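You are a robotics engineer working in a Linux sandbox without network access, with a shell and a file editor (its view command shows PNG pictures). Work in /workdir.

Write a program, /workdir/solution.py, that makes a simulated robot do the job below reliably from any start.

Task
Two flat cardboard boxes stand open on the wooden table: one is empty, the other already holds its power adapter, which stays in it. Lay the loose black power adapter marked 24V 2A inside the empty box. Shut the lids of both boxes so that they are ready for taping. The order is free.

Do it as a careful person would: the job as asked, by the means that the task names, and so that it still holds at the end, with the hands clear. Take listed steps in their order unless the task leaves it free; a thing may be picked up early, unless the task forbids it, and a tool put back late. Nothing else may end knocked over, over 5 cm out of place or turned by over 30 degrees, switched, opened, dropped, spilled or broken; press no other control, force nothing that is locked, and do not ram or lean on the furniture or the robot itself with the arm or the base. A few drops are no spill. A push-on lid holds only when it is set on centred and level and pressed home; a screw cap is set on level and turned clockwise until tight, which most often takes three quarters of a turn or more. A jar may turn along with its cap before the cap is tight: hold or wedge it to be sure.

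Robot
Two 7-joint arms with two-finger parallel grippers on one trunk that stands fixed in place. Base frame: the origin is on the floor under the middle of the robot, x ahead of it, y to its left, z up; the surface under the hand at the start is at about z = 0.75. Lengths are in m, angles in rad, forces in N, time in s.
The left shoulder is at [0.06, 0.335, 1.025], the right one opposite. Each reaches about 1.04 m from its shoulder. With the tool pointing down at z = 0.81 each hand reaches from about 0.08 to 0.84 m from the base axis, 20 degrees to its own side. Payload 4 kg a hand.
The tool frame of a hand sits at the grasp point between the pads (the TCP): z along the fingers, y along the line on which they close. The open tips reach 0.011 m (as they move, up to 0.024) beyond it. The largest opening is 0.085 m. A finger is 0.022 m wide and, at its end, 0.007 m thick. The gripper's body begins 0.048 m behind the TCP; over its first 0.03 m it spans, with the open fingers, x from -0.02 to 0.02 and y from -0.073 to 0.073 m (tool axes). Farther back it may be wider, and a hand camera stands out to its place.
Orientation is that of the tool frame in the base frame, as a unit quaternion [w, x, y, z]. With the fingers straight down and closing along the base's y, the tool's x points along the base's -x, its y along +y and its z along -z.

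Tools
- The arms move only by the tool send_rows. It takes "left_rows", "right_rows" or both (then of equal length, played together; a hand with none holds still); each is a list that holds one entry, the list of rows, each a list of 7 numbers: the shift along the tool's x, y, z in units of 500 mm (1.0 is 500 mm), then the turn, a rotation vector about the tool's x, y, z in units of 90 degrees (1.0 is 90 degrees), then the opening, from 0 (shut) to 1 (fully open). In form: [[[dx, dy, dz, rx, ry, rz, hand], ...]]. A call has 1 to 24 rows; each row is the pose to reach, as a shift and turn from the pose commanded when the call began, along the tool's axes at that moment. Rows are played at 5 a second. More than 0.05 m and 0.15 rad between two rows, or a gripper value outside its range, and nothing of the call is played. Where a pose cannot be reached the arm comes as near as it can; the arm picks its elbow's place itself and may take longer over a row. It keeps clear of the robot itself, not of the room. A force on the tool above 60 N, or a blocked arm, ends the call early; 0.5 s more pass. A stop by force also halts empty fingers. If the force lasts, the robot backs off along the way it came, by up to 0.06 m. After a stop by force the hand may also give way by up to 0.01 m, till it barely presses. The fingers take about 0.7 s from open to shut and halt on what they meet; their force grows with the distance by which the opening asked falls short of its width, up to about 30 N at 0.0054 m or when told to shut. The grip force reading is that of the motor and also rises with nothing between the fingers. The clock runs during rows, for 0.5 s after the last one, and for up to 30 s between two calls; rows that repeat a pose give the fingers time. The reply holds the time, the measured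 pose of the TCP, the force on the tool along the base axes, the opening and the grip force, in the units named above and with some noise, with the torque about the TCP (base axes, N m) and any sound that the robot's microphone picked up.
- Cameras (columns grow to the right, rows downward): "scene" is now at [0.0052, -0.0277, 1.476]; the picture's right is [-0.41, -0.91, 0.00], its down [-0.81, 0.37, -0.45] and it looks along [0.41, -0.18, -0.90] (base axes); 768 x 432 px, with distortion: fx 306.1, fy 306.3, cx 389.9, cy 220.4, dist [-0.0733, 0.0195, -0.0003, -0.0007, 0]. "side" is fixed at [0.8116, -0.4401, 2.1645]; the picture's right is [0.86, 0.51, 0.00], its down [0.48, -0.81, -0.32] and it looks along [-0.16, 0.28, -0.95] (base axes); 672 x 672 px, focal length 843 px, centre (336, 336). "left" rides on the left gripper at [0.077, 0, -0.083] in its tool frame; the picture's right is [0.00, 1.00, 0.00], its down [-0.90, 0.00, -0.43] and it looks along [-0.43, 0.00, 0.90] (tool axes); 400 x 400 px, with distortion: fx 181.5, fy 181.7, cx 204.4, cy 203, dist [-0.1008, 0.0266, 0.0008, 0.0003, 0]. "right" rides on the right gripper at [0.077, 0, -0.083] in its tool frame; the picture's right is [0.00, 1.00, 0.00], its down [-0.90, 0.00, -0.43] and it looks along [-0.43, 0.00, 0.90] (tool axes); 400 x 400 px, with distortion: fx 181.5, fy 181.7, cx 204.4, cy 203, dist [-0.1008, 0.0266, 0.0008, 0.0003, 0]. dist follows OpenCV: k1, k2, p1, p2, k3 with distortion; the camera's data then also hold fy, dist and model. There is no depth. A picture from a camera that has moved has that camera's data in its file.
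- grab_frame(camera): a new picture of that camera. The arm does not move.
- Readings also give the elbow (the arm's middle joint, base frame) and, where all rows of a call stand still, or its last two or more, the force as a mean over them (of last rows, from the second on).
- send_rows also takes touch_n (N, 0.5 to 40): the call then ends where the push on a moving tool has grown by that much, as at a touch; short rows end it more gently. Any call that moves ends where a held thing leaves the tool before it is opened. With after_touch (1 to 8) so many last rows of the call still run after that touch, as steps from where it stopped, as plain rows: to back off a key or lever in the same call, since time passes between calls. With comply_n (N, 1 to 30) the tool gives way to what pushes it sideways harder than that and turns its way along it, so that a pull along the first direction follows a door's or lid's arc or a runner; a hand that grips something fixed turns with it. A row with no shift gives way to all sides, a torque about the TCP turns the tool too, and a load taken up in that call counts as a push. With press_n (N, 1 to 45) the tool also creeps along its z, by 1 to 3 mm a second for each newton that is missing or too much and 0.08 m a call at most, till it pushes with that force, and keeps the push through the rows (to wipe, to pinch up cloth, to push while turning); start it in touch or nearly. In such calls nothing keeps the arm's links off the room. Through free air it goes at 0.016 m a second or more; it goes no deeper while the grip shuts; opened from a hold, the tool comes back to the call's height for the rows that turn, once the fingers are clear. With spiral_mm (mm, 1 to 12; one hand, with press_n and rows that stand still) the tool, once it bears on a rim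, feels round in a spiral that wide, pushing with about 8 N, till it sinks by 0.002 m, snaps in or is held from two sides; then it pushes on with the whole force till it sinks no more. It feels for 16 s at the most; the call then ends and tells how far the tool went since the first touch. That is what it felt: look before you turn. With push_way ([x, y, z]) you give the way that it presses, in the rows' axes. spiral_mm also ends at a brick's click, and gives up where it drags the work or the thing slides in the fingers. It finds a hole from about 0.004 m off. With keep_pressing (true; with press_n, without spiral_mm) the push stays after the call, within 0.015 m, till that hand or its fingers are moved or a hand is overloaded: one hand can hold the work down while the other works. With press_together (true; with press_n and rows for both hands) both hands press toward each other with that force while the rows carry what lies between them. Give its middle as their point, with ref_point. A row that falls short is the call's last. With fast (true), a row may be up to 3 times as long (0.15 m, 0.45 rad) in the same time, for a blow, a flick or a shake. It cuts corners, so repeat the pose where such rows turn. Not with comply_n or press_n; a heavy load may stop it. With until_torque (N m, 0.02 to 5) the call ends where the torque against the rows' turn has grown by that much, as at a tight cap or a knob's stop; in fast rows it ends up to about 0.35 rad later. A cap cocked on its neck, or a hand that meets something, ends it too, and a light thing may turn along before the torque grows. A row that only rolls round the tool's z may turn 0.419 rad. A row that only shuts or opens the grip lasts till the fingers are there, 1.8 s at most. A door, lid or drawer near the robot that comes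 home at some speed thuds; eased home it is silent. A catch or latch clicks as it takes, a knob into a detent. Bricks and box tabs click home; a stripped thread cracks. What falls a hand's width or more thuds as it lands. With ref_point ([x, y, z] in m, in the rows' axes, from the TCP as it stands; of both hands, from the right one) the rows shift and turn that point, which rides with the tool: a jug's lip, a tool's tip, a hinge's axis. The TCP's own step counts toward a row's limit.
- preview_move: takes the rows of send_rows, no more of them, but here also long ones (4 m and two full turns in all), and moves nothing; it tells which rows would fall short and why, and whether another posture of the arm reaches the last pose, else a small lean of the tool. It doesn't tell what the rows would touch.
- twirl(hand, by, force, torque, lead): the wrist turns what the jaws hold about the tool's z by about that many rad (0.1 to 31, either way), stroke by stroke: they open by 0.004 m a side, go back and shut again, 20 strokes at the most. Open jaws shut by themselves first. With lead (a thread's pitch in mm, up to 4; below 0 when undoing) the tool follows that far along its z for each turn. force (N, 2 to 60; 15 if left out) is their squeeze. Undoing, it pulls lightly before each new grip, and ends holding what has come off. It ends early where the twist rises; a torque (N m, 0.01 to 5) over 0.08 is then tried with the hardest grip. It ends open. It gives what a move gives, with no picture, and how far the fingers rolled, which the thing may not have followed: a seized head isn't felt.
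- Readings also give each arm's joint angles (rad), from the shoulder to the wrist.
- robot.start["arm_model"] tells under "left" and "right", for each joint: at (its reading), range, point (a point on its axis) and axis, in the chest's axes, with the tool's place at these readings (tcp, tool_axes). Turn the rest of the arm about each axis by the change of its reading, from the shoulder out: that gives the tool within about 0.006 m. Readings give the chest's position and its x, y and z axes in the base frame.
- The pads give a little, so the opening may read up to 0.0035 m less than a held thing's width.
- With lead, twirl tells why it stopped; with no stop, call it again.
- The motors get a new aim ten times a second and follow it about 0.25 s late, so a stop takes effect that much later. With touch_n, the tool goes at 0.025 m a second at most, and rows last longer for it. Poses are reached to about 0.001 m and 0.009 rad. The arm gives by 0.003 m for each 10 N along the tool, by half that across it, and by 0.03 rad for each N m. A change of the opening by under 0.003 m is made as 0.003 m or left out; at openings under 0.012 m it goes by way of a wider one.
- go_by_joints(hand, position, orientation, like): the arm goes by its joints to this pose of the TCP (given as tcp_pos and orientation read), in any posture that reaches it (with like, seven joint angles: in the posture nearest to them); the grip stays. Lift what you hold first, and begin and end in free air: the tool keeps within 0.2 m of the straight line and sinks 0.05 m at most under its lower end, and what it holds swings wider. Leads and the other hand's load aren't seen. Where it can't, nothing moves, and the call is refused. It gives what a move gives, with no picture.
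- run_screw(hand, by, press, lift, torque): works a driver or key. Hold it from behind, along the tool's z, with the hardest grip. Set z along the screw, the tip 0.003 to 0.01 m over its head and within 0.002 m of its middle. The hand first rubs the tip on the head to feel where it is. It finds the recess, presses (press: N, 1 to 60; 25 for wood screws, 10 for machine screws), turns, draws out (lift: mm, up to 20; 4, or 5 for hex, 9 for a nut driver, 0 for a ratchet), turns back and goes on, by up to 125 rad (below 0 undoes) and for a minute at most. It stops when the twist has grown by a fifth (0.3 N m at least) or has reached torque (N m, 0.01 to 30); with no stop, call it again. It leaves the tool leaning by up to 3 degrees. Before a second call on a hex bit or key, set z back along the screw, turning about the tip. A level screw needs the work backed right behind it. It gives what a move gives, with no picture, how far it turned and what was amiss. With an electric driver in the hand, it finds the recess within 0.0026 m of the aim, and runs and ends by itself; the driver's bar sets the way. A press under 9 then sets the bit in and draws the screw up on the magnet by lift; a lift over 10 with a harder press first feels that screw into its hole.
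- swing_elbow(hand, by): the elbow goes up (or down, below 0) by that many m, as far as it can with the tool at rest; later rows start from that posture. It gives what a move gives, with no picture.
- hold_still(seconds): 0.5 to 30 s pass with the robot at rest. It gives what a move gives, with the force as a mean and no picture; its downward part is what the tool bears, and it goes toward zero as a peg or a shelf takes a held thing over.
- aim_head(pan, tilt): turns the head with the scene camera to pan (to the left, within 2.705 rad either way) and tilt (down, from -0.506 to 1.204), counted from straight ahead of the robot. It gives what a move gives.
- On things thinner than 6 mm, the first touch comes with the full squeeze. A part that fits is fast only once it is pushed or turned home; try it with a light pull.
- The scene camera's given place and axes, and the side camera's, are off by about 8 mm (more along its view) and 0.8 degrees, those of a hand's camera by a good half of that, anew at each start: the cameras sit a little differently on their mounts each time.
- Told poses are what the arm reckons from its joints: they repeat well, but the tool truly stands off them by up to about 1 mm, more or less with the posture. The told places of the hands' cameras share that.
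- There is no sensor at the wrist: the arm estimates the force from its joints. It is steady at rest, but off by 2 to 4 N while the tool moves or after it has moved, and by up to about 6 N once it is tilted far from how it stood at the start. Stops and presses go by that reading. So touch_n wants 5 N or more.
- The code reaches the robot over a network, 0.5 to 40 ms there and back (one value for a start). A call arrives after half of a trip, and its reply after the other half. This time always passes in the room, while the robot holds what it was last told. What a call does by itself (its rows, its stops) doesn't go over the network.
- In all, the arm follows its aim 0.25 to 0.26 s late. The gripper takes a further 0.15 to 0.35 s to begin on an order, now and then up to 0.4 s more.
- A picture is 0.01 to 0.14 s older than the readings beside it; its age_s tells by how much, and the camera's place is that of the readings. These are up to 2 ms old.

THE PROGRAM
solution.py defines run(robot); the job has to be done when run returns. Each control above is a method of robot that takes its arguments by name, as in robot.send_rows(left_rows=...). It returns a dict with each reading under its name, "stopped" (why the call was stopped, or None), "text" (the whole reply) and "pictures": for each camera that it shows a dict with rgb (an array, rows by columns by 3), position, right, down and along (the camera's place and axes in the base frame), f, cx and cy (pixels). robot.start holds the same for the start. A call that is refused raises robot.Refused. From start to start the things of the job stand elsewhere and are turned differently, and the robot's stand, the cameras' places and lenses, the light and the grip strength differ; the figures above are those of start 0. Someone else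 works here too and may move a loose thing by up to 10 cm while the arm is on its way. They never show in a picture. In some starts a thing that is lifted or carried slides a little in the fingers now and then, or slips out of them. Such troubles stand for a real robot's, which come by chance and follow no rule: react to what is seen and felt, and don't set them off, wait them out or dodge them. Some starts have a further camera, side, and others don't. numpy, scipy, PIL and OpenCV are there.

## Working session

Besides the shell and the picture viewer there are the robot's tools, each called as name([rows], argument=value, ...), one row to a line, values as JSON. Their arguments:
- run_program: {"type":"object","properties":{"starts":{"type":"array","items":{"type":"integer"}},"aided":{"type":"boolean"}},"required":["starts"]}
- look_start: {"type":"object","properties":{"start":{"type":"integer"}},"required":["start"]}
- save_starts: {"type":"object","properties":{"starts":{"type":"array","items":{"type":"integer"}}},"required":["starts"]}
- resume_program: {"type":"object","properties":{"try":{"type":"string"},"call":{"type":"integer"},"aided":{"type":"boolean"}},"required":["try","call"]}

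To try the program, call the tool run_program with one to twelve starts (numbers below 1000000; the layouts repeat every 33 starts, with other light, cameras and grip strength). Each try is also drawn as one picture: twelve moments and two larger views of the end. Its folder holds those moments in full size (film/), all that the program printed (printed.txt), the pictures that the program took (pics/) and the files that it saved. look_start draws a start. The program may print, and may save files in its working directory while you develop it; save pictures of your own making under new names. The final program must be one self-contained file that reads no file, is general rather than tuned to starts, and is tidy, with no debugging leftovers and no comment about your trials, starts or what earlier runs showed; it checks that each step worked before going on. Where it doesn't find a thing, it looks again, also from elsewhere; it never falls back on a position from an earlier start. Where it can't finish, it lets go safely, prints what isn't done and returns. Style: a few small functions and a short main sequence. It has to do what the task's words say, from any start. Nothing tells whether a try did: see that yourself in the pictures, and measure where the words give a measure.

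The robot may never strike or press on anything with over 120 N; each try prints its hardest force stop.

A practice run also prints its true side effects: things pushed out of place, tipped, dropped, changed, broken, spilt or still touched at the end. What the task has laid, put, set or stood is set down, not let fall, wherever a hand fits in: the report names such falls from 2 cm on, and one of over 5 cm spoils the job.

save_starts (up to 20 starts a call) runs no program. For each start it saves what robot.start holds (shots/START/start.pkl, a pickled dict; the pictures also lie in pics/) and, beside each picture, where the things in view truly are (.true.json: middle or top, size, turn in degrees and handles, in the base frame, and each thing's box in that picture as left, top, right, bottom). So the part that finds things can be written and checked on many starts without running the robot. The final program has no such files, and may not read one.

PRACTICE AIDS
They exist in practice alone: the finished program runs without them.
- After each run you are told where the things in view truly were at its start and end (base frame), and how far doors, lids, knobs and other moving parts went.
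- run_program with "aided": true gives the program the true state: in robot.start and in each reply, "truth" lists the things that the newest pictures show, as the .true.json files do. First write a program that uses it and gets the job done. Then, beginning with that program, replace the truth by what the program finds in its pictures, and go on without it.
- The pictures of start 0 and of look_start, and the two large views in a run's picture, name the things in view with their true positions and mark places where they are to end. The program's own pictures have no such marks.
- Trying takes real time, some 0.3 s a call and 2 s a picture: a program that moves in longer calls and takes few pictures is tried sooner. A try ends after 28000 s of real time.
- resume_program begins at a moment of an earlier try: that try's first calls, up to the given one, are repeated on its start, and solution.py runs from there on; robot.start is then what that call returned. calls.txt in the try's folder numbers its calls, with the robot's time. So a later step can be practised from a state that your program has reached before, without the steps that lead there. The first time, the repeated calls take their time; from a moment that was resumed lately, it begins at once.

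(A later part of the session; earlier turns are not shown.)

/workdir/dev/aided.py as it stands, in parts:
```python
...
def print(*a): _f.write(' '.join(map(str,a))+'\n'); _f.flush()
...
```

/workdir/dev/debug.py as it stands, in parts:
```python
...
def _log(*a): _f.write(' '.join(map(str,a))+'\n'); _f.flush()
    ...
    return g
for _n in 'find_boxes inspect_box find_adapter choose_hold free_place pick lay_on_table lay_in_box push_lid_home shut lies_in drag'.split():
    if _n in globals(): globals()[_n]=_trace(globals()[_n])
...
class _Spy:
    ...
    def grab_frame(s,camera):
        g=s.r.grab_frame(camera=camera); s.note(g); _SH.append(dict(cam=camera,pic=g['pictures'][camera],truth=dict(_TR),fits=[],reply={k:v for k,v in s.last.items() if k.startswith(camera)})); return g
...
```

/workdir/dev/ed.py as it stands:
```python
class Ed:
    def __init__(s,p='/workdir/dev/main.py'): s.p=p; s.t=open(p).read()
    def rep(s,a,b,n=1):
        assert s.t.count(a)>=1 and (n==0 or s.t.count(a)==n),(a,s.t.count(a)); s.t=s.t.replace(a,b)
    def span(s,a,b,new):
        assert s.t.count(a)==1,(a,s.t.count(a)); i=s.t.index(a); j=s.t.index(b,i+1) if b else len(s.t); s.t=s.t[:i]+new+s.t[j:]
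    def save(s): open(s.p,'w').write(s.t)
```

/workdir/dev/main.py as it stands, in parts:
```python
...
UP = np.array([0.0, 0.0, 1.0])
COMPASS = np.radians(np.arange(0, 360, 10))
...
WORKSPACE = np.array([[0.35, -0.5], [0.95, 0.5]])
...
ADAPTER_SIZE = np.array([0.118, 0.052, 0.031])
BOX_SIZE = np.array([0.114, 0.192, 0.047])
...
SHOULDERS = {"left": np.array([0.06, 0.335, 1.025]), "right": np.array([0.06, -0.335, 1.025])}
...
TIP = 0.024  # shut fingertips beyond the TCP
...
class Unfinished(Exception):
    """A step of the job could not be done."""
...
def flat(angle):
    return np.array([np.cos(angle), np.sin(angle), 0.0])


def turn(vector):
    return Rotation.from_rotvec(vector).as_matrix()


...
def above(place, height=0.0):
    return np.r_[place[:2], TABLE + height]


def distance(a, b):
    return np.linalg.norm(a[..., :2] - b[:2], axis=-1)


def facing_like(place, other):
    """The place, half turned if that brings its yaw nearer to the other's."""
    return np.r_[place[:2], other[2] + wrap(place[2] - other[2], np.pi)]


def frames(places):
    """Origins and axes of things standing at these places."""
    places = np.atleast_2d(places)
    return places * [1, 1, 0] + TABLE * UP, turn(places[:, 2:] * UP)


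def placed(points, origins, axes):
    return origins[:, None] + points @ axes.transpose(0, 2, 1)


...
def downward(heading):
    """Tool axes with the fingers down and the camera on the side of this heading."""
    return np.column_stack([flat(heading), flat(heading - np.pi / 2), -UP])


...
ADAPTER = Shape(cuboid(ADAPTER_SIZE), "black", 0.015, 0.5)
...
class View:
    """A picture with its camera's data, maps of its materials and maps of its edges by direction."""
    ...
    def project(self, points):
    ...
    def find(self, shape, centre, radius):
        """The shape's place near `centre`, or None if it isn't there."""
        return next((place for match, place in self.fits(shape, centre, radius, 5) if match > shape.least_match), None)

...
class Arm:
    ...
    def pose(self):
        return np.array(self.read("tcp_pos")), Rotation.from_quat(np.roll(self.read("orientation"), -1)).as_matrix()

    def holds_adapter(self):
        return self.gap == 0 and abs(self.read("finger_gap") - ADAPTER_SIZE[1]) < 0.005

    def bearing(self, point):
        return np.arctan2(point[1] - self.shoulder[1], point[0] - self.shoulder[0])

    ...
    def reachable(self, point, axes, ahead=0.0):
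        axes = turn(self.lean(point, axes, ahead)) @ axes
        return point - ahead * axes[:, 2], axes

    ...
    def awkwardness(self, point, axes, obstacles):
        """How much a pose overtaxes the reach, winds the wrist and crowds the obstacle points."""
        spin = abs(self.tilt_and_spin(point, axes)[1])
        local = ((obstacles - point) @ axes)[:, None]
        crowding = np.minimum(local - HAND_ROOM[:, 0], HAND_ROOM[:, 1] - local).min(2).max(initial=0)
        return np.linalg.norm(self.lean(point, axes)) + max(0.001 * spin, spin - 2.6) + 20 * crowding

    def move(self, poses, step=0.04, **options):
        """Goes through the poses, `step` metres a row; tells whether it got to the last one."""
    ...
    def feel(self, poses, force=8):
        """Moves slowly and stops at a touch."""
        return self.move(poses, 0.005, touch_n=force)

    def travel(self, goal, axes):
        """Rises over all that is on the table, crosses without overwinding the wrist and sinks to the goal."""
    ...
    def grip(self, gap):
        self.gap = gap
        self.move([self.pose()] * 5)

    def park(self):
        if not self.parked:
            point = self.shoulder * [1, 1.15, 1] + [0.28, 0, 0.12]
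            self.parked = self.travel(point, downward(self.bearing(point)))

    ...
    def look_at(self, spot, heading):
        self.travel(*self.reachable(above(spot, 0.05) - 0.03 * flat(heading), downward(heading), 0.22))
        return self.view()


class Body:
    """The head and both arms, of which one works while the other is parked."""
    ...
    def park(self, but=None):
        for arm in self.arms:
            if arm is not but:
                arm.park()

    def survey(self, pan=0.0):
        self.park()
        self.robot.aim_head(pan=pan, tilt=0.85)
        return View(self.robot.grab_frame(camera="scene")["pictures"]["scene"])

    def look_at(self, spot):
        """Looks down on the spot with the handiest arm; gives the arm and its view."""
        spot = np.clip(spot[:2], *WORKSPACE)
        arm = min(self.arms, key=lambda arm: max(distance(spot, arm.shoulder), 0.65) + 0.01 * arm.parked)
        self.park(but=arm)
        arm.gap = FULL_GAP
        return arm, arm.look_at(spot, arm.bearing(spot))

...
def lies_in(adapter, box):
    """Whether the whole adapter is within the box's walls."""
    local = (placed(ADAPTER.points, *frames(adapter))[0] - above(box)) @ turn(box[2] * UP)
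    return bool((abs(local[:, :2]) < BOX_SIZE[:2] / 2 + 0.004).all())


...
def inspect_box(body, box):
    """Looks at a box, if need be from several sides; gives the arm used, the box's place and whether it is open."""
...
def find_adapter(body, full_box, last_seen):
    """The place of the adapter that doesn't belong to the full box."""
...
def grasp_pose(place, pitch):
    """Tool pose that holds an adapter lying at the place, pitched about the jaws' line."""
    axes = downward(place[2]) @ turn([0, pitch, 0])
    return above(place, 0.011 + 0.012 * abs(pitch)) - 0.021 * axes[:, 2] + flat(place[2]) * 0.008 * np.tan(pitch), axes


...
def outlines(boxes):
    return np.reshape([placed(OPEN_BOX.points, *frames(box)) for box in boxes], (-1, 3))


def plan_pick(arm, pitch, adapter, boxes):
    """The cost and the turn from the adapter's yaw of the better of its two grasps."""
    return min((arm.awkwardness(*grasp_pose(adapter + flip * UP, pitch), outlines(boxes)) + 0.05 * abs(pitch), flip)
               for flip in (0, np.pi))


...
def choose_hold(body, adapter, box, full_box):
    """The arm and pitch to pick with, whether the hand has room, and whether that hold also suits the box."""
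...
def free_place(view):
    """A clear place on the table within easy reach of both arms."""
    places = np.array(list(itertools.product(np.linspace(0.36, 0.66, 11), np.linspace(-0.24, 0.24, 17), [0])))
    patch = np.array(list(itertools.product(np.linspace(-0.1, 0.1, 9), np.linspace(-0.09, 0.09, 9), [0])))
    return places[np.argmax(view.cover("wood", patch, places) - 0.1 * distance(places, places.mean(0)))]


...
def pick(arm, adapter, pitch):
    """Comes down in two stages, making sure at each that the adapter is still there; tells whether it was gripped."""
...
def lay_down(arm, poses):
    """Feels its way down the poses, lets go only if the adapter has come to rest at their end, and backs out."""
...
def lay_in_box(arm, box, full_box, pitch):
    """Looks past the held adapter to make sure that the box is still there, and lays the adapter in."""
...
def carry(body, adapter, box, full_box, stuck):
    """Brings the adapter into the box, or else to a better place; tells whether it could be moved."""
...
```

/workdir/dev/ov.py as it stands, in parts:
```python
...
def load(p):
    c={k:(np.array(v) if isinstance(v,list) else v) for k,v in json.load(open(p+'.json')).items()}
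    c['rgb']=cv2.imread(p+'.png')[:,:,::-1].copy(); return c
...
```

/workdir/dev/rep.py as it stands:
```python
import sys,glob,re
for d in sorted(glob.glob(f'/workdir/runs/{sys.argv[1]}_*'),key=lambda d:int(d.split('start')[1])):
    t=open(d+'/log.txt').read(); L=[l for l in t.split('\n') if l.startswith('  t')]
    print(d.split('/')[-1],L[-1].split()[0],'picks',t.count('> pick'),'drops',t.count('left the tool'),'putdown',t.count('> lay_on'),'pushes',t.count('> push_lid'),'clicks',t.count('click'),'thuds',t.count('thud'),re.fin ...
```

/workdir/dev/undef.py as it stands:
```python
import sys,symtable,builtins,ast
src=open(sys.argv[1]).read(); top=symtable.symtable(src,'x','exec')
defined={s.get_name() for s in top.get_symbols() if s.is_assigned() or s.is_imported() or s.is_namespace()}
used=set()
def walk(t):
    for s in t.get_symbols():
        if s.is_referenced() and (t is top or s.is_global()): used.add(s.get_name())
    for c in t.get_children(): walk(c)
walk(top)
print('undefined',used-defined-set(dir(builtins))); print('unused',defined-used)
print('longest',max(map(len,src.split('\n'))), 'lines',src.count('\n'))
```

run_program(starts=[33,34,35,36])

```text
start 33: the program ran to its end; ended at 138 s after 55 calls; force stops 0; side effects: none; picture: runs/011_start33/film.png
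truly, at the start (base frame, m): twenty-four volt two amp power adapter middle [0.583, -0.389, 0.765], turned 65.0 degrees; twenty-four volt two amp adapter box top [0.464, -0.025, 0.753], turned -70.0 degrees; twenty-four volt two amp adapter box lid middle [0.485, -0.082, 0.857], turned to 95.0 degrees (shut 0.0, open 170.0); gashed adapter box lid middle [0.883, 0.085, 0.857], turned to 95.0 degrees (shut 0.0, open 170.0); packing tape roll middle [0.55, 0.361, 0.81], turned -89.0 degrees; twenty-four volt two amp adapter box middle [0.464, -0.025, 0.774], turned -70.0 degrees
truly, at the end (base frame, m): twenty-four volt two amp power adapter middle [0.465, -0.02, 0.768], turned 20.0 degrees; twenty-four volt two amp adapter box top [0.464, -0.025, 0.753], turned -70.0 degrees; twenty-four volt two amp adapter box lid middle [0.463, -0.021, 0.798], turned to -0.0 degrees (shut 0.0, open 170.0); gashed adapter box lid middle [0.886, 0.149, 0.798], turned to -0.0 degrees (shut 0.0, open 170.0); packing tape roll middle [0.55, 0.361, 0.81], turned -89.0 degrees; free end of the full spare tape roll middle [0.374, 0.789, 0.984], turned to 0.0 degrees (shut -10.0, open 178.0)
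truly, parts that move: twenty-four volt two amp adapter box lid turns from 0 (shut) to 170 (open) degrees: 95 at the start, -0 to 95 on the way, -0 at the end; gashed adapter box lid turns from 0 (shut) to 170 (open) degrees: 95 at the start, -0 to 95 on the way, -0 at the end; free end of the full spare tape roll turns from -10 (shut) to 178 (open) degrees: 0 at the start, 0 to 0 on the way, 0 at the end; flat adapter box lid turns from 0 (shut) to 170 (open) degrees: -0 at the start, -0 to -0 on the way, -0 at the end; long box lid turns from 0 (shut) to 170 (open) degrees: -0 at the start, -0 to -0 on the way, -0 at the end; small carton back long flap turns from 0 (shut) to 170 (open) degrees: 0 at the start, 0 to 0 on the way, 0 at the end; small flat box lid turns from 0 (shut) to 170 (open) degrees: -0 at the start, -0 to -0 on the way, -0 at the end; small carton front long flap turns from 0 (shut) to 170 (open) degrees: -0 at the start, -0 to -0 on the way, -0 at the end

start 34: the program ran to its end; ended at 138 s after 54 calls; force stops 0; side effects: none; picture: runs/011_start34/film.png
truly, at the start (base frame, m): twenty-four volt two amp power adapter middle [0.595, -0.331, 0.765], turned 54.0 degrees; twenty-four volt two amp adapter box top [0.645, 0.004, 0.753], turned 57.0 degrees; twenty-four volt two amp adapter box lid middle [0.678, 0.054, 0.857], turned to 95.0 degrees (shut 0.0, open 170.0); gashed adapter box lid middle [0.933, 0.085, 0.857], turned to 95.0 degrees (shut 0.0, open 170.0); packing tape roll middle [0.599, 0.361, 0.81], turned -89.0 degrees; twenty-four volt two amp adapter box middle [0.645, 0.004, 0.774], turned 57.0 degrees
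truly, at the end (base frame, m): twenty-four volt two amp power adapter middle [0.644, 0.005, 0.768], turned -33.0 degrees; twenty-four volt two amp adapter box top [0.645, 0.004, 0.753], turned 57.0 degrees; twenty-four volt two amp adapter box lid middle [0.643, 0.001, 0.798], turned to -0.0 degrees (shut 0.0, open 170.0); gashed adapter box lid middle [0.936, 0.149, 0.798], turned to -0.0 degrees (shut 0.0, open 170.0); packing tape roll middle [0.599, 0.361, 0.81], turned -89.0 degrees
truly, parts that move: twenty-four volt two amp adapter box lid turns from 0 (shut) to 170 (open) degrees: 95 at the start, -0 to 96.1 on the way, -0 at the end; gashed adapter box lid turns from 0 (shut) to 170 (open) degrees: 95 at the start, -0 to 95 on the way, -0 at the end; flat adapter box lid turns from 0 (shut) to 170 (open) degrees: -0 at the start, -0 to -0 on the way, -0 at the end; long box lid turns from 0 (shut) to 170 (open) degrees: -0 at the start, -0 to -0 on the way, -0 at the end; small flat box lid turns from 0 (shut) to 170 (open) degrees: -0 at the start, -0 to -0 on the way, -0 at the end; small carton back long flap turns from 0 (shut) to 170 (open) degrees: 0 at the start, 0 to 0 on the way, 0 at the end; small carton front long flap turns from 0 (shut) to 170 (open) degrees: -0 at the start, -0 to -0 on the way, -0 at the end

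start 35: the program ran to its end; ended at 195 s after 76 calls; force stops 0; side effects: none; picture: runs/011_start35/film.png
truly, at the start (base frame, m): twenty-four volt two amp power adapter middle [0.712, -0.207, 0.765], turned -76.0 degrees; twenty-four volt two amp adapter box top [0.524, 0.1, 0.753], turned -143.0 degrees; twenty-four volt two amp adapter box lid middle [0.476, 0.064, 0.857], turned to 95.0 degrees (shut 0.0, open 170.0); gashed adapter box lid middle [0.883, 0.085, 0.857], turned to 95.0 degrees (shut 0.0, open 170.0); packing tape roll middle [0.55, 0.361, 0.81], turned -89.0 degrees; twenty-four volt two amp adapter box middle [0.524, 0.1, 0.774], turned -143.0 degrees
truly, at the end (base frame, m): twenty-four volt two amp power adapter middle [0.527, 0.101, 0.768], turned 127.0 degrees; twenty-four volt two amp adapter box top [0.524, 0.1, 0.753], turned -143.0 degrees; twenty-four volt two amp adapter box lid middle [0.527, 0.102, 0.798], turned to -0.0 degrees (shut 0.0, open 170.0); gashed adapter box lid middle [0.886, 0.149, 0.798], turned to -0.0 degrees (shut 0.0, open 170.0); packing tape roll middle [0.55, 0.361, 0.81], turned -89.0 degrees
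truly, parts that move: twenty-four volt two amp adapter box lid turns from 0 (shut) to 170 (open) degrees: 95 at the start, -0 to 95 on the way, -0 at the end; gashed adapter box lid turns from 0 (shut) to 170 (open) degrees: 95 at the start, -0 to 95 on the way, -0 at the end; flat adapter box lid turns from 0 (shut) to 170 (open) degrees: -0 at the start, -0 to -0 on the way, -0 at the end; long box lid turns from 0 (shut) to 170 (open) degrees: -0 at the start, -0 to -0 on the way, -0 at the end; small carton back long flap turns from 0 (shut) to 170 (open) degrees: 0 at the start, 0 to 0 on the way, 0 at the end; small flat box lid turns from 0 (shut) to 170 (open) degrees: -0 at the start, -0 to -0 on the way, -0 at the end; small carton front long flap turns from 0 (shut) to 170 (open) degrees: -0 at the start, -0 to -0 on the way, -0 at the end

start 36: the program ran to its end; ended at 142 s after 59 calls; force stops 0; side effects: none; picture: runs/011_start36/film.png
truly, at the start (base frame, m): twenty-four volt two amp power adapter middle [0.682, -0.132, 0.765], turned 42.0 degrees; twenty-four volt two amp adapter box top [0.623, 0.161, 0.753], turned 7.0 degrees; twenty-four volt two amp adapter box lid middle [0.683, 0.169, 0.857], turned to 95.0 degrees (shut 0.0, open 170.0); gashed adapter box lid middle [0.933, 0.085, 0.857], turned to 95.0 degrees (shut 0.0, open 170.0); packing tape roll middle [0.6, 0.361, 0.81], turned -89.0 degrees; twenty-four volt two amp adapter box middle [0.623, 0.161, 0.774], turned 7.0 degrees
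truly, at the end (base frame, m): twenty-four volt two amp power adapter middle [0.621, 0.161, 0.768], turned 98.0 degrees; twenty-four volt two amp adapter box top [0.623, 0.161, 0.753], turned 7.0 degrees; twenty-four volt two amp adapter box lid middle [0.619, 0.16, 0.798], turned to -0.0 degrees (shut 0.0, open 170.0); gashed adapter box lid middle [0.936, 0.149, 0.798], turned to -0.0 degrees (shut 0.0, open 170.0); packing tape roll middle [0.6, 0.361, 0.81], turned -89.0 degrees; free end of the full spare tape roll middle [0.424, 0.789, 0.984], turned to 0.0 degrees (shut -10.0, open 178.0)
truly, parts that move: twenty-four volt two amp adapter box lid turns from 0 (shut) to 170 (open) degrees: 95 at the start, -0 to 95 on the way, -0 at the end; gashed adapter box lid turns from 0 (shut) to 170 (open) degrees: 95 at the start, -0 to 95 on the way, -0 at the end; free end of the full spare tape roll turns from -10 (shut) to 178 (open) degrees: 0 at the start, 0 to 0 on the way, 0 at the end; flat adapter box lid turns from 0 (shut) to 170 (open) degrees: -0 at the start, -0 to -0 on the way, -0 at the end; long box lid turns from 0 (shut) to 170 (open) degrees: -0 at the start, -0 to -0 on the way, -0 at the end; small flat box lid turns from 0 (shut) to 170 (open) degrees: -0 at the start, -0 to -0 on the way, -0 at the end; small carton left end flap turns from 0 (shut) to 170 (open) degrees: 0 at the start, 0 to 0 on the way, 0 at the end; small carton back long flap turns from 0 (shut) to 170 (open) degrees: 0 at the start, 0 to 0 on the way, 0 at the end
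```

```bash
cd /workdir && cat dev/main.py > solution.py && cat >> solution.py <<'E'

import pickle
def run(robot):
    body=Body(robot); l,r=body.arms; out=[]
    # right hand plumb, left hand looks at it from the side
    r.travel(np.array([0.5,-0.12,1.0]),downward(0.0))
    z=np.array([0,-1.0,0]); x=np.array([0,0,1.0]); R=np.column_stack([x,np.cross(z,x),z]); R=R@turn([0,0.44,0])
    q=np.roll(Rotation.from_matrix(R).as_quat(),1)
    robot.go_by_joints(hand='left',position=[0.5,0.12,1.08],orientation=q.tolist())
    for h in (0.0,np.pi/2):
        r.reply=robot.hold_still(seconds=0.5)
        r.travel(np.array([0.5,-0.12,1.0]),downward(h))
        out.append((robot.grab_frame(camera='left')['pictures']['left'],r.pose()))
    pickle.dump(out,open('hand.pkl','wb'))
E
```

```text
(no output)
```

run_program(starts=[0], aided=true)

```text
start 0: the program crashed; ended at 9 s after 3 calls; force stops 0; side effects: none; picture: runs/012_start0/film.png
truly, at the start (base frame, m): twenty-four volt two amp power adapter middle [0.583, -0.389, 0.765], turned 65.0 degrees; twenty-four volt two amp adapter box top [0.464, -0.025, 0.753], turned -70.0 degrees; twenty-four volt two amp adapter box lid middle [0.485, -0.082, 0.857], turned to 95.0 degrees (shut 0.0, open 170.0); gashed adapter box lid middle [0.883, 0.085, 0.857], turned to 95.0 degrees (shut 0.0, open 170.0); packing tape roll middle [0.55, 0.361, 0.81], turned -89.0 degrees; twenty-four volt two amp adapter box middle [0.464, -0.025, 0.774], turned -70.0 degrees
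truly, at the end (base frame, m): twenty-four volt two amp power adapter middle [0.583, -0.389, 0.765], turned 65.0 degrees; twenty-four volt two amp adapter box top [0.464, -0.025, 0.753], turned -70.0 degrees; twenty-four volt two amp adapter box lid middle [0.485, -0.082, 0.857], turned to 95.0 degrees (shut 0.0, open 170.0); gashed adapter box lid middle [0.883, 0.085, 0.857], turned to 95.0 degrees (shut 0.0, open 170.0); twenty-four volt two amp adapter box middle [0.464, -0.025, 0.774], turned -70.0 degrees; packing tape roll middle [0.55, 0.361, 0.81], turned -89.0 degrees
truly, parts that move: twenty-four volt two amp adapter box lid turns from 0 (shut) to 170 (open) degrees: 95 at the start, 95 to 95 on the way, 95 at the end; gashed adapter box lid turns from 0 (shut) to 170 (open) degrees: 95 at the start, 95 to 95 on the way, 95 at the end
Traceback (most recent call last):
  File "solution.py", line 643, in run
    robot.go_by_joints(hand='left',position=[0.5,0.12,1.08],orientation=q.tolist())
    ~~~~~~~~~~~~~~~~~~^^^^^^^^^^^^^^^^^^^^^^^^^^^^^^^^^^^^^^^^^^^^^^^^^^^^^^^^^^^^^
Refused: it found no way there; nothing moved
```

```bash
cd /workdir && cat dev/main.py > solution.py && cat >> solution.py <<'E'

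import pickle
def run(robot):
    body=Body(robot); l,r=body.arms; out=[]
    l.park(); robot.aim_head(pan=0,tilt=0.3)
    for h in (0.0,np.pi/2):
        r.travel(np.array([0.40,0.0,1.25]),downward(h))
        out.append((robot.grab_frame(camera='scene')['pictures']['scene'],r.pose()))
    pickle.dump(out,open('hand.pkl','wb'))
E
```

```text
(no output)
```

run_program(starts=[0], aided=true)

```text
start 0: the program ran to its end; ended at 19 s after 8 calls; force stops 0; side effects: none; picture: runs/013_start0/film.png
truly, at the start (base frame, m): twenty-four volt two amp power adapter middle [0.583, -0.389, 0.765], turned 65.0 degrees; twenty-four volt two amp adapter box top [0.464, -0.025, 0.753], turned -70.0 degrees; twenty-four volt two amp adapter box lid middle [0.485, -0.082, 0.857], turned to 95.0 degrees (shut 0.0, open 170.0); gashed adapter box lid middle [0.883, 0.085, 0.857], turned to 95.0 degrees (shut 0.0, open 170.0); packing tape roll middle [0.55, 0.361, 0.81], turned -89.0 degrees; twenty-four volt two amp adapter box middle [0.464, -0.025, 0.774], turned -70.0 degrees
truly, at the end (base frame, m): twenty-four volt two amp power adapter middle [0.583, -0.389, 0.765], turned 65.0 degrees; twenty-four volt two amp adapter box top [0.464, -0.025, 0.753], turned -70.0 degrees; twenty-four volt two amp adapter box lid middle [0.485, -0.082, 0.857], turned to 95.0 degrees (shut 0.0, open 170.0); gashed adapter box lid middle [0.883, 0.085, 0.857], turned to 95.0 degrees (shut 0.0, open 170.0); packing tape roll middle [0.55, 0.361, 0.81], turned -89.0 degrees
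truly, parts that move: twenty-four volt two amp adapter box lid turns from 0 (shut) to 170 (open) degrees: 95 at the start, 95 to 95 on the way, 95 at the end; gashed adapter box lid turns from 0 (shut) to 170 (open) degrees: 95 at the start, 95 to 95 on the way, 95 at the end
```

```bash
cd /workdir && cp dev/main.py solution.py && cat > /tmp/h.py <<'E'
import sys; sys.path.insert(0,'dev')
from main import *
import pickle
out=pickle.load(open('runs/013_start0/hand.pkl','rb')); ims=[]
for k,(pic,(p,R)) in enumerate(out):
    v=View(pic); S=2.5; im=cv2.resize(pic['rgb'][:,:,::-1],None,fx=S,fy=S,interpolation=cv2.INTER_CUBIC)
    ax=R[:,1] if k==0 else R[:,0]
    for a in np.arange(-0.12,0.121,0.02):
        for z in np.arange(-0.24,0.03,0.02):
            r,c=v.project(p+a*ax+z*R[:,2]); big=abs(round(a*100))%10==0 and abs(round(z*100))%10==0
            cv2.circle(im,(int(c*S),int(r*S)),4 if big else 1,(0,0,255) if a>=-1e-6 else (0,200,0),-1)
    ims.append(im[int(60*S):int(380*S),int(250*S):int(500*S)])
cv2.imwrite('/tmp/a.png',np.hstack(ims))
E
python /tmp/h.py
```

```text
(no output)
```

View /tmp/a.png

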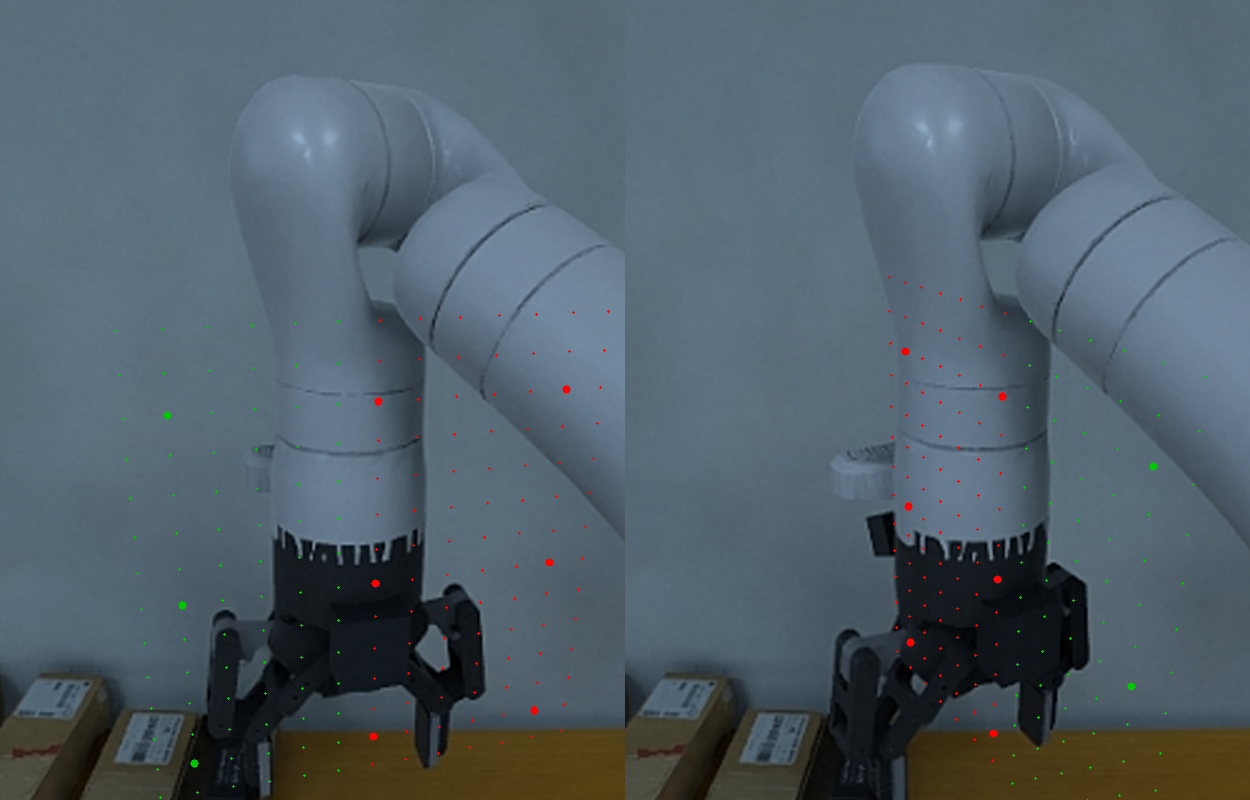

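```bash
cd /workdir && cut -c1-220 runs/013_start0/calls.txt; grep -n -E ' 14[0-9]\.| 15[0-9]\.' runs/010_start4/calls.txt | cut -c1-250; cat > /tmp/t.py <<'E'
import sys; sys.path.insert(0,'dev')
from main import *
class A(Arm):
    def __init__(s,side): s.side=side; s.shoulder=SHOULDERS[side]
arm=A('right'); adapter=np.array([0.547,0.068,7.748]); goal=np.array([0.607,0.058,7.748]); obstacles=outlines([np.array([0.464,0.078,6.184]),np.array([0.887,0.148,4.679])])
shift = above(goal) - above(adapter)
for t in (0.25,0.4,0.5):
    tilt = turn(t * np.cross(UP, shift) / np.linalg.norm(shift))
    poses = [arm.reachable(above(adapter, ADAPTER_SIZE[2]), tilt @ downward(heading), TIP) for heading in COMPASS]
    c=[arm.awkwardness(*p,obstacles) for p in poses]; i=np.argmin(c); print(t,i*10,c[i],poses[i][0].round(3),poses[i][1].round(2).tolist(), arm.reachable(poses[i][0]+0.05*UP,poses[i][1])[1][:,2])
E
python /tmp/t.py
```

```text
1 6.2 s send_rows
2 8.7 s send_rows
3 10.3 s aim_head
4 15.6 s send_rows
5 17.1 s send_rows
6 17.1 s grab_frame
7 18.6 s send_rows
8 18.6 s grab_frame
67:67 143.3 s send_rows
68:68 148.6 s send_rows
69:69 149.5 s send_rows
70:70 152.3 s send_rows
71:71 156.8 s send_rows
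0.25 0 0.000684241641110095 [0.553 0.067 0.804] [[0.97, -0.01, -0.24], [0.01, -1.0, 0.04], [-0.24, -0.04, -0.97]] [-0.24403776  0.04067296 -0.96891242]
0.4 10 0.0005088577969909776 [0.556 0.066 0.803] [[0.92, 0.14, -0.37], [0.18, -0.98, 0.08], [-0.35, -0.14, -0.93]] [-0.35061159  0.09036856 -0.93215076]
0.5 10 0.0005197807150074235 [0.557 0.065 0.803] [[0.91, 0.12, -0.4], [0.18, -0.97, 0.13], [-0.38, -0.2, -0.91]] [-0.38778122  0.14566234 -0.91016933]
```

```bash
cd /workdir && cat dev/main.py dev/debug.py > solution.py && cat >> solution.py <<'E'

def _run(robot):
    body=Body(robot); l,r=body.arms; l.park(); r.gap=0
    b=_TR[_N+'adapter box_top']; box=np.array([*b['top'][:2],np.radians(b['yaw'])]); out=flat(box[2])
    for z in (0.87,0.85,0.83,0.81,0.79):
        R=downward(box[2]); at=lambda d:(np.r_[(above(box)+d*out)[:2],z],R)
        r.travel(*at(0.15)); a0=_TR[_N+'adapter box lid']['now']
        for d in np.arange(0.13,0.05,-0.003):
            r.move([at(d)]); a=_TR[_N+'adapter box lid']['now']
            if abs(a-a0)>0.2: break
        top=0.0555+0.114*np.sin(np.radians(a-90))+0.0015
        print('z',z,'behind',round(0.911-z,3),'extent',round(d-top,4),a)
E
```

```text
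(no output)
```

run_program(starts=[4], aided=true)

```text
start 4: the program ran to its end; ended at 111 s after 84 calls; force stops 0; side effects: none; picture: runs/014_start4/film.png
truly, at the start (base frame, m): twenty-four volt two amp power adapter middle [0.667, -0.244, 0.765], turned -86.0 degrees; twenty-four volt two amp adapter box top [0.463, 0.077, 0.753], turned -5.0 degrees; twenty-four volt two amp adapter box lid middle [0.523, 0.071, 0.857], turned to 95.0 degrees (shut 0.0, open 170.0); gashed adapter box lid middle [0.883, 0.085, 0.857], turned to 95.0 degrees (shut 0.0, open 170.0); twenty-four volt two amp adapter box middle [0.463, 0.077, 0.774], turned -5.0 degrees; packing tape roll middle [0.549, 0.361, 0.81], turned -89.0 degrees
truly, at the end (base frame, m): twenty-four volt two amp power adapter middle [0.667, -0.244, 0.765], turned -86.0 degrees; twenty-four volt two amp adapter box top [0.463, 0.077, 0.753], turned -5.0 degrees; twenty-four volt two amp adapter box lid middle [0.517, 0.072, 0.857], turned to 89.2 degrees (shut 0.0, open 170.0); gashed adapter box lid middle [0.883, 0.085, 0.857], turned to 95.0 degrees (shut 0.0, open 170.0); twenty-four volt two amp adapter box middle [0.463, 0.077, 0.774], turned -5.0 degrees; packing tape roll middle [0.549, 0.361, 0.81], turned -89.0 degrees; gashed adapter box middle [0.886, 0.145, 0.774], turned -92.0 degrees; twelve volt four amp power adapter middle [0.889, 0.143, 0.768], turned 1.0 degrees; flat adapter box middle [0.887, 0.262, 0.774], turned -92.0 degrees; flat adapter box lid middle [0.887, 0.266, 0.798], turned to -0.0 degrees (shut 0.0, open 170.0); free end of the full spare tape roll middle [0.374, 0.79, 0.984], turned to 0.0 degrees (shut -10.0, open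 178.0)
truly, parts that move: twenty-four volt two amp adapter box lid turns from 0 (shut) to 170 (open) degrees: 95 at the start, 89.2 to 95 on the way, 89.2 at the end; gashed adapter box lid turns from 0 (shut) to 170 (open) degrees: 95 at the start, 95 to 95 on the way, 95 at the end; free end of the full spare tape roll turns from -10 (shut) to 178 (open) degrees: 0 at the start, 0 to 0 on the way, 0 at the end; flat adapter box lid turns from 0 (shut) to 170 (open) degrees: -0 at the start, -0 to -0 on the way, -0 at the end; long box lid turns from 0 (shut) to 170 (open) degrees: -0 at the start, -0 to -0 on the way, -0 at the end
z 0.87 behind 0.041 extent 0.0176 93.7
z 0.85 behind 0.061 extent 0.0188 93.1
z 0.83 behind 0.081 extent 0.02 91.0
z 0.81 behind 0.101 extent 0.0534 90.8
z 0.79 behind 0.121 extent 0.0536 89.2
```

```bash
cd /workdir && cat > /tmp/e.py <<'E'
import sys; sys.path.insert(0,'dev')
from ed import Ed
e=Ed()
e.span('# Lowest and highest corners','# The way into a box','''# Lowest and highest corners, in tool axes, of the room taken by fingers, knuckles, gripper body and camera.
HAND_ROOM = np.array([[[-0.02, -0.055, -0.3], [0.02, 0.055, 0.025]],
                      [[-0.03, -0.075, -0.3], [0.03, 0.075, -0.04]],
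                      [[-0.06, -0.06, -0.3], [0.06, 0.06, -0.075]],
                      [[0.0, -0.04, -0.3], [0.11, 0.04, -0.06]]])
''')
e.span('def lies_in(','def find_boxes','''def lies_in(adapter, box, front_gap=-0.004):
    """Whether the whole adapter is within the box's walls and at least `front_gap` behind its front."""
    local = (placed(ADAPTER.points, *frames(adapter))[0] - above(box)) @ turn(box[2] * UP)
    return (abs(local[:, :2]) < BOX_SIZE[:2] / 2 + 0.004).all() and local[:, 0].min() + BOX_SIZE[0] / 2 > front_gap


''')
e.span('def drag(arm','def pick(','''def roomier_spot(adapter, obstacles):
    """A spot a short way from the adapter, away from the obstacles and toward the middle of the table."""
    return max((adapter + 0.06 * flat(heading) for heading in COMPASS),
               key=lambda spot: min(distance(obstacles, spot).min(), 0.12) - 0.2 * distance(spot, WORKSPACE.mean(0)))


def drag(arm, adapter, goal, obstacles):
    """Presses the shut fingertips on an adapter that can't be gripped and slides it to the goal."""
    poses = [arm.reachable(above(adapter, ADAPTER_SIZE[2]), turn(tilt * flat(side)) @ downward(heading), TIP)
             for tilt, side, heading in itertools.product((0.2, 0.4), COMPASS[::3], COMPASS[::2])]
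    point, axes = min(poses, key=lambda pose: arm.awkwardness(*pose, obstacles) + 0.02 * pose[1][2, 2])
    arm.gap = 0
    if arm.travel(*arm.reachable(point + 0.05 * UP, axes)) and not arm.feel([(point - 0.015 * UP, axes)]):
        touch = arm.pose()[0]
        if touch[2] < point[2] + 0.009:
            arm.move([(touch, axes)] * 4 + [(touch + above(goal) - above(adapter), axes)], 0.004, press_n=10)


''')
e.span('def lay_down(','def lay_in_box','''def lay_down(arm, poses, leeway=0.018):
    """Feels its way down the poses, lets go if the adapter rests within `leeway` of their end, and backs out."""
    way = [arm.reachable(*pose) for pose in poses]
    if arm.holds_adapter() and arm.travel(*way[0]):
        arm.feel(way[1:])
        height = arm.pose()[0][2]
        if height < way[-1][0][2] + leeway and arm.holds_adapter():
            arm.grip(ADAPTER_SIZE[1] + 0.006)
        arm.move([pose for pose in way[::-1] if pose[0][2] > height], 0.01)


''')
e.rep('''def outlines(boxes):''','''def landing_poses(place, pitch):
    """Tool poses that bring a held adapter straight down to the table."""
    point, axes = grasp_pose(place, pitch)
    return [(point + 0.1 * UP, axes), (point, axes)]


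def outlines(boxes):''')
e.span('def carry(','# ---------------------------------------------------------------- shutting','''def carry(body, adapter, box, full_box, stuck):
    """Brings the adapter into the box, or else to a better place; tells whether it could be moved."""
    arm, pitch, has_room, direct = choose_hold(body, adapter, box, full_box)
    obstacles, inside = outlines([box, full_box]), lies_in(adapter, box)
    if stuck or inside or not has_room:
        body.park(but=arm)
        drag(arm, adapter, box if inside else roomier_spot(adapter, obstacles), obstacles)
        return True
    adapter = adapter + plan_pick(arm, pitch, adapter, obstacles)[1] * UP
    rest = adapter if direct else free_place(body.survey())
    body.park(but=arm)
    try:
        gripped = pick(arm, adapter, pitch)
        if direct and arm.holds_adapter():
            lay_in_box(arm, box, full_box, pitch)
        return gripped
    finally:
        lay_down(arm, landing_poses(rest, pitch))
        if arm.holds_adapter():
            lay_down(arm, landing_poses(free_place(body.survey()), pitch), leeway=np.inf)


def pack(body, box, full_box):
    """Carries the loose adapter until it is seen lying in the box, clear of the tuck flap; gives the box's place."""
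    adapter, stuck = find_adapter(body, full_box, []), False
    for _ in range(16):
        moved = carry(body, adapter, box, full_box, stuck)
        last_seen = [arm.pose()[0] for arm in body.arms if not arm.parked] + [adapter]
        box = inspect_box(body, box)[1]
        before, adapter = adapter, find_adapter(body, full_box, last_seen)
        if lies_in(adapter, box, front_gap=0.012):
            return box
        stuck = not moved and distance(adapter, before) < 0.008
    raise Unfinished("the adapter could not be laid in the box")


''')
e.rep('def plan_pick(arm, pitch, adapter, boxes):','def plan_pick(arm, pitch, adapter, obstacles):')
e.rep('pitch), outlines(boxes)) + 0.05','pitch), obstacles) + 0.05')
e.rep('plan_pick(*hold, adapter, [box, full_box])','plan_pick(*hold, adapter, outlines([box, full_box]))')
e.save()
E
python /tmp/e.py && python dev/undef.py dev/main.py
cat > dev/h1.py <<'E'

# harness: shove the adapter against the box's back or front wall first; later shove it against the front wall inside
_pack=pack
def pack(body,box,full):
    ad=find_adapter(body,full,[])
    arm,pitch,_,_=choose_hold(body,ad,box,full)
    ad=ad+plan_pick(arm,pitch,ad,outlines([box,full]))[1]*UP
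    body.park(but=arm)
    while not (pick(arm,ad,pitch) and arm.holds_adapter()): ad=facing_like(find_adapter(body,full,[ad]),ad); body.park(but=arm)
    s=1 if flat(box[2])[1]<0.3 else -1
    spot=facing_like(box+s*0.15*flat(box[2])+UP*np.pi/2,np.array([0,0,arm.bearing(box)]))
    lay_down(arm,landing_poses(spot,pitch))
    p,R=grasp_pose(spot,0); arm.gap=0
    arm.travel(*arm.reachable(p+s*0.05*flat(box[2]),R)); arm.move([arm.reachable(p-s*0.028*flat(box[2]),R)],0.005)
    _log('#### shoved')
    box=_pack(body,box,full)
    arm,v=body.look_at(box); ad=v.find(ADAPTER,box,.05)
    _log('#### to front'); drag(arm,ad,ad-0.03*flat(box[2]),outlines([box,full]))
    _log('#### again')
    return _pack(body,inspect_box(body,box)[1],full)
E
sed -i 's/lay_on_table lay_in_box/lay_down lay_in_box/' dev/debug.py; sed -i "s/'> lay_on'/'> lay_down'/" dev/rep.py
cat dev/main.py dev/debug.py dev/h1.py > solution.py
```

```text
undefined set()
unused {'run'}
longest 130 lines 637
```

run_program(starts=[0,4,13,2], aided=true)

```text
start 0: the program ran to its end; ended at 307 s after 125 calls; force stops 0; side effects: none; picture: runs/015_start0/film.png
truly, at the start (base frame, m): twenty-four volt two amp power adapter middle [0.583, -0.389, 0.765], turned 65.0 degrees; twenty-four volt two amp adapter box top [0.464, -0.025, 0.753], turned -70.0 degrees; twenty-four volt two amp adapter box lid middle [0.485, -0.082, 0.857], turned to 95.0 degrees (shut 0.0, open 170.0); gashed adapter box lid middle [0.883, 0.085, 0.857], turned to 95.0 degrees (shut 0.0, open 170.0); packing tape roll middle [0.55, 0.361, 0.81], turned -89.0 degrees; twenty-four volt two amp adapter box middle [0.464, -0.025, 0.774], turned -70.0 degrees
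truly, at the end (base frame, m): twenty-four volt two amp power adapter middle [0.463, -0.017, 0.768], turned 14.0 degrees; twenty-four volt two amp adapter box top [0.463, -0.018, 0.753], turned -70.0 degrees; twenty-four volt two amp adapter box lid middle [0.461, -0.014, 0.798], turned to -0.0 degrees (shut 0.0, open 170.0); gashed adapter box lid middle [0.886, 0.149, 0.798], turned to -0.0 degrees (shut 0.0, open 170.0); packing tape roll middle [0.55, 0.361, 0.81], turned -89.0 degrees; free end of the full spare tape roll middle [0.374, 0.789, 0.984], turned to 0.0 degrees (shut -10.0, open 178.0)
truly, parts that move: twenty-four volt two amp adapter box lid turns from 0 (shut) to 170 (open) degrees: 95 at the start, -0 to 95 on the way, -0 at the end; gashed adapter box lid turns from 0 (shut) to 170 (open) degrees: 95 at the start, -0 to 95 on the way, -0 at the end; free end of the full spare tape roll turns from -10 (shut) to 178 (open) degrees: 0 at the start, 0 to 0 on the way, 0 at the end; flat adapter box lid turns from 0 (shut) to 170 (open) degrees: -0 at the start, -0 to -0 on the way, -0 at the end; long box lid turns from 0 (shut) to 170 (open) degrees: -0 at the start, -0 to -0 on the way, -0 at the end; small flat box lid turns from 0 (shut) to 170 (open) degrees: -0 at the start, -0 to -0 on the way, -0 at the end; small carton back long flap turns from 0 (shut) to 170 (open) degrees: 0 at the start, 0 to 0 on the way, 0 at the end; small carton front long flap turns from 0 (shut) to 170 (open) degrees: -0 at the start, -0 to -0 on the way, -0 at the end

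start 4: the program ran to its end; ended at 337 s after 140 calls; force stops 0; side effects: none; picture: runs/015_start4/film.png
truly, at the start (base frame, m): twenty-four volt two amp power adapter middle [0.667, -0.244, 0.765], turned -86.0 degrees; twenty-four volt two amp adapter box top [0.463, 0.077, 0.753], turned -5.0 degrees; twenty-four volt two amp adapter box lid middle [0.523, 0.071, 0.857], turned to 95.0 degrees (shut 0.0, open 170.0); gashed adapter box lid middle [0.883, 0.085, 0.857], turned to 95.0 degrees (shut 0.0, open 170.0); twenty-four volt two amp adapter box middle [0.463, 0.077, 0.774], turned -5.0 degrees; packing tape roll middle [0.549, 0.361, 0.81], turned -89.0 degrees
truly, at the end (base frame, m): twenty-four volt two amp power adapter middle [0.463, 0.074, 0.768], turned -89.0 degrees; twenty-four volt two amp adapter box top [0.463, 0.078, 0.753], turned -6.0 degrees; twenty-four volt two amp adapter box lid middle [0.459, 0.078, 0.798], turned to -0.0 degrees (shut 0.0, open 170.0); gashed adapter box lid middle [0.886, 0.149, 0.798], turned to -0.0 degrees (shut 0.0, open 170.0); packing tape roll middle [0.549, 0.361, 0.81], turned -89.0 degrees
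truly, parts that move: twenty-four volt two amp adapter box lid turns from 0 (shut) to 170 (open) degrees: 95 at the start, -0 to 95 on the way, -0 at the end; gashed adapter box lid turns from 0 (shut) to 170 (open) degrees: 95 at the start, -0 to 95 on the way, -0 at the end; free end of the full spare tape roll turns from -10 (shut) to 178 (open) degrees: 0 at the start, 0 to 0 on the way, 0 at the end; flat adapter box lid turns from 0 (shut) to 170 (open) degrees: -0 at the start, -0 to -0 on the way, -0 at the end; long box lid turns from 0 (shut) to 170 (open) degrees: -0 at the start, -0 to -0 on the way, -0 at the end; small carton back long flap turns from 0 (shut) to 170 (open) degrees: 0 at the start, 0 to 0 on the way, 0 at the end; small flat box lid turns from 0 (shut) to 170 (open) degrees: -0 at the start, -0 to -0 on the way, -0 at the end; small carton front long flap turns from 0 (shut) to 170 (open) degrees: -0 at the start, -0 to -0 on the way, -0 at the end

start 13: the program ran to its end; ended at 289 s after 112 calls; force stops 0; side effects: none; picture: runs/015_start13/film.png
truly, at the start (base frame, m): twenty-four volt two amp power adapter middle [0.604, -0.198, 0.765], turned -60.0 degrees; twenty-four volt two amp adapter box top [0.55, 0.013, 0.753], turned 70.0 degrees; twenty-four volt two amp adapter box lid middle [0.571, 0.069, 0.857], turned to 95.0 degrees (shut 0.0, open 170.0); gashed adapter box lid middle [0.933, 0.085, 0.857], turned to 95.0 degrees (shut 0.0, open 170.0); packing tape roll middle [0.599, 0.361, 0.81], turned -89.0 degrees; twenty-four volt two amp adapter box middle [0.55, 0.013, 0.774], turned 70.0 degrees
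truly, at the end (base frame, m): twenty-four volt two amp power adapter middle [0.548, 0.014, 0.768], turned -19.0 degrees; twenty-four volt two amp adapter box top [0.551, 0.014, 0.753], turned 70.0 degrees; twenty-four volt two amp adapter box lid middle [0.549, 0.01, 0.798], turned to -0.0 degrees (shut 0.0, open 170.0); gashed adapter box lid middle [0.936, 0.149, 0.798], turned to -0.0 degrees (shut 0.0, open 170.0); packing tape roll middle [0.599, 0.361, 0.81], turned -89.0 degrees; free end of the full spare tape roll middle [0.424, 0.79, 0.984], turned to 0.0 degrees (shut -10.0, open 178.0)
truly, parts that move: twenty-four volt two amp adapter box lid turns from 0 (shut) to 170 (open) degrees: 95 at the start, -0 to 95 on the way, -0 at the end; gashed adapter box lid turns from 0 (shut) to 170 (open) degrees: 95 at the start, -0 to 95 on the way, -0 at the end; free end of the full spare tape roll turns from -10 (shut) to 178 (open) degrees: 0 at the start, 0 to 0 on the way, 0 at the end; flat adapter box lid turns from 0 (shut) to 170 (open) degrees: -0 at the start, -0 to -0 on the way, -0 at the end; long box lid turns from 0 (shut) to 170 (open) degrees: -0 at the start, -0 to -0 on the way, -0 at the end; small flat box lid turns from 0 (shut) to 170 (open) degrees: -0 at the start, -0 to -0 on the way, -0 at the end; small carton back long flap turns from 0 (shut) to 170 (open) degrees: 0 at the start, 0 to 0 on the way, 0 at the end; small carton front long flap turns from 0 (shut) to 170 (open) degrees: -0 at the start, -0 to -0 on the way, -0 at the end

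start 2: the program ran to its end; ended at 310 s after 129 calls; force stops 0; side effects: none; picture: runs/015_start2/film.png
truly, at the start (base frame, m): twenty-four volt two amp power adapter middle [0.712, -0.207, 0.765], turned -76.0 degrees; twenty-four volt two amp adapter box top [0.524, 0.1, 0.753], turned -143.0 degrees; twenty-four volt two amp adapter box lid middle [0.476, 0.064, 0.857], turned to 95.0 degrees (shut 0.0, open 170.0); gashed adapter box lid middle [0.883, 0.085, 0.857], turned to 95.0 degrees (shut 0.0, open 170.0); packing tape roll middle [0.55, 0.361, 0.81], turned -89.0 degrees; twenty-four volt two amp adapter box middle [0.524, 0.1, 0.774], turned -143.0 degrees
truly, at the end (base frame, m): twenty-four volt two amp power adapter middle [0.533, 0.109, 0.768], turned 130.0 degrees; twenty-four volt two amp adapter box top [0.533, 0.106, 0.753], turned -143.0 degrees; twenty-four volt two amp adapter box lid middle [0.536, 0.109, 0.798], turned to -0.0 degrees (shut 0.0, open 170.0); gashed adapter box lid middle [0.886, 0.149, 0.798], turned to -0.0 degrees (shut 0.0, open 170.0); packing tape roll middle [0.55, 0.361, 0.81], turned -89.0 degrees
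truly, parts that move: twenty-four volt two amp adapter box lid turns from 0 (shut) to 170 (open) degrees: 95 at the start, -0 to 95.4 on the way, -0 at the end; gashed adapter box lid turns from 0 (shut) to 170 (open) degrees: 95 at the start, -0 to 95 on the way, -0 at the end; flat adapter box lid turns from 0 (shut) to 170 (open) degrees: -0 at the start, -0 to -0 on the way, -0 at the end; long box lid turns from 0 (shut) to 170 (open) degrees: -0 at the start, -0 to -0 on the way, -0 at the end; small carton back long flap turns from 0 (shut) to 170 (open) degrees: 0 at the start, 0 to 0 on the way, 0 at the end; small flat box lid turns from 0 (shut) to 170 (open) degrees: -0 at the start, -0 to -0 on the way, -0 at the end; small carton front long flap turns from 0 (shut) to 170 (open) degrees: -0 at the start, -0 to -0 on the way, -0 at the end
```

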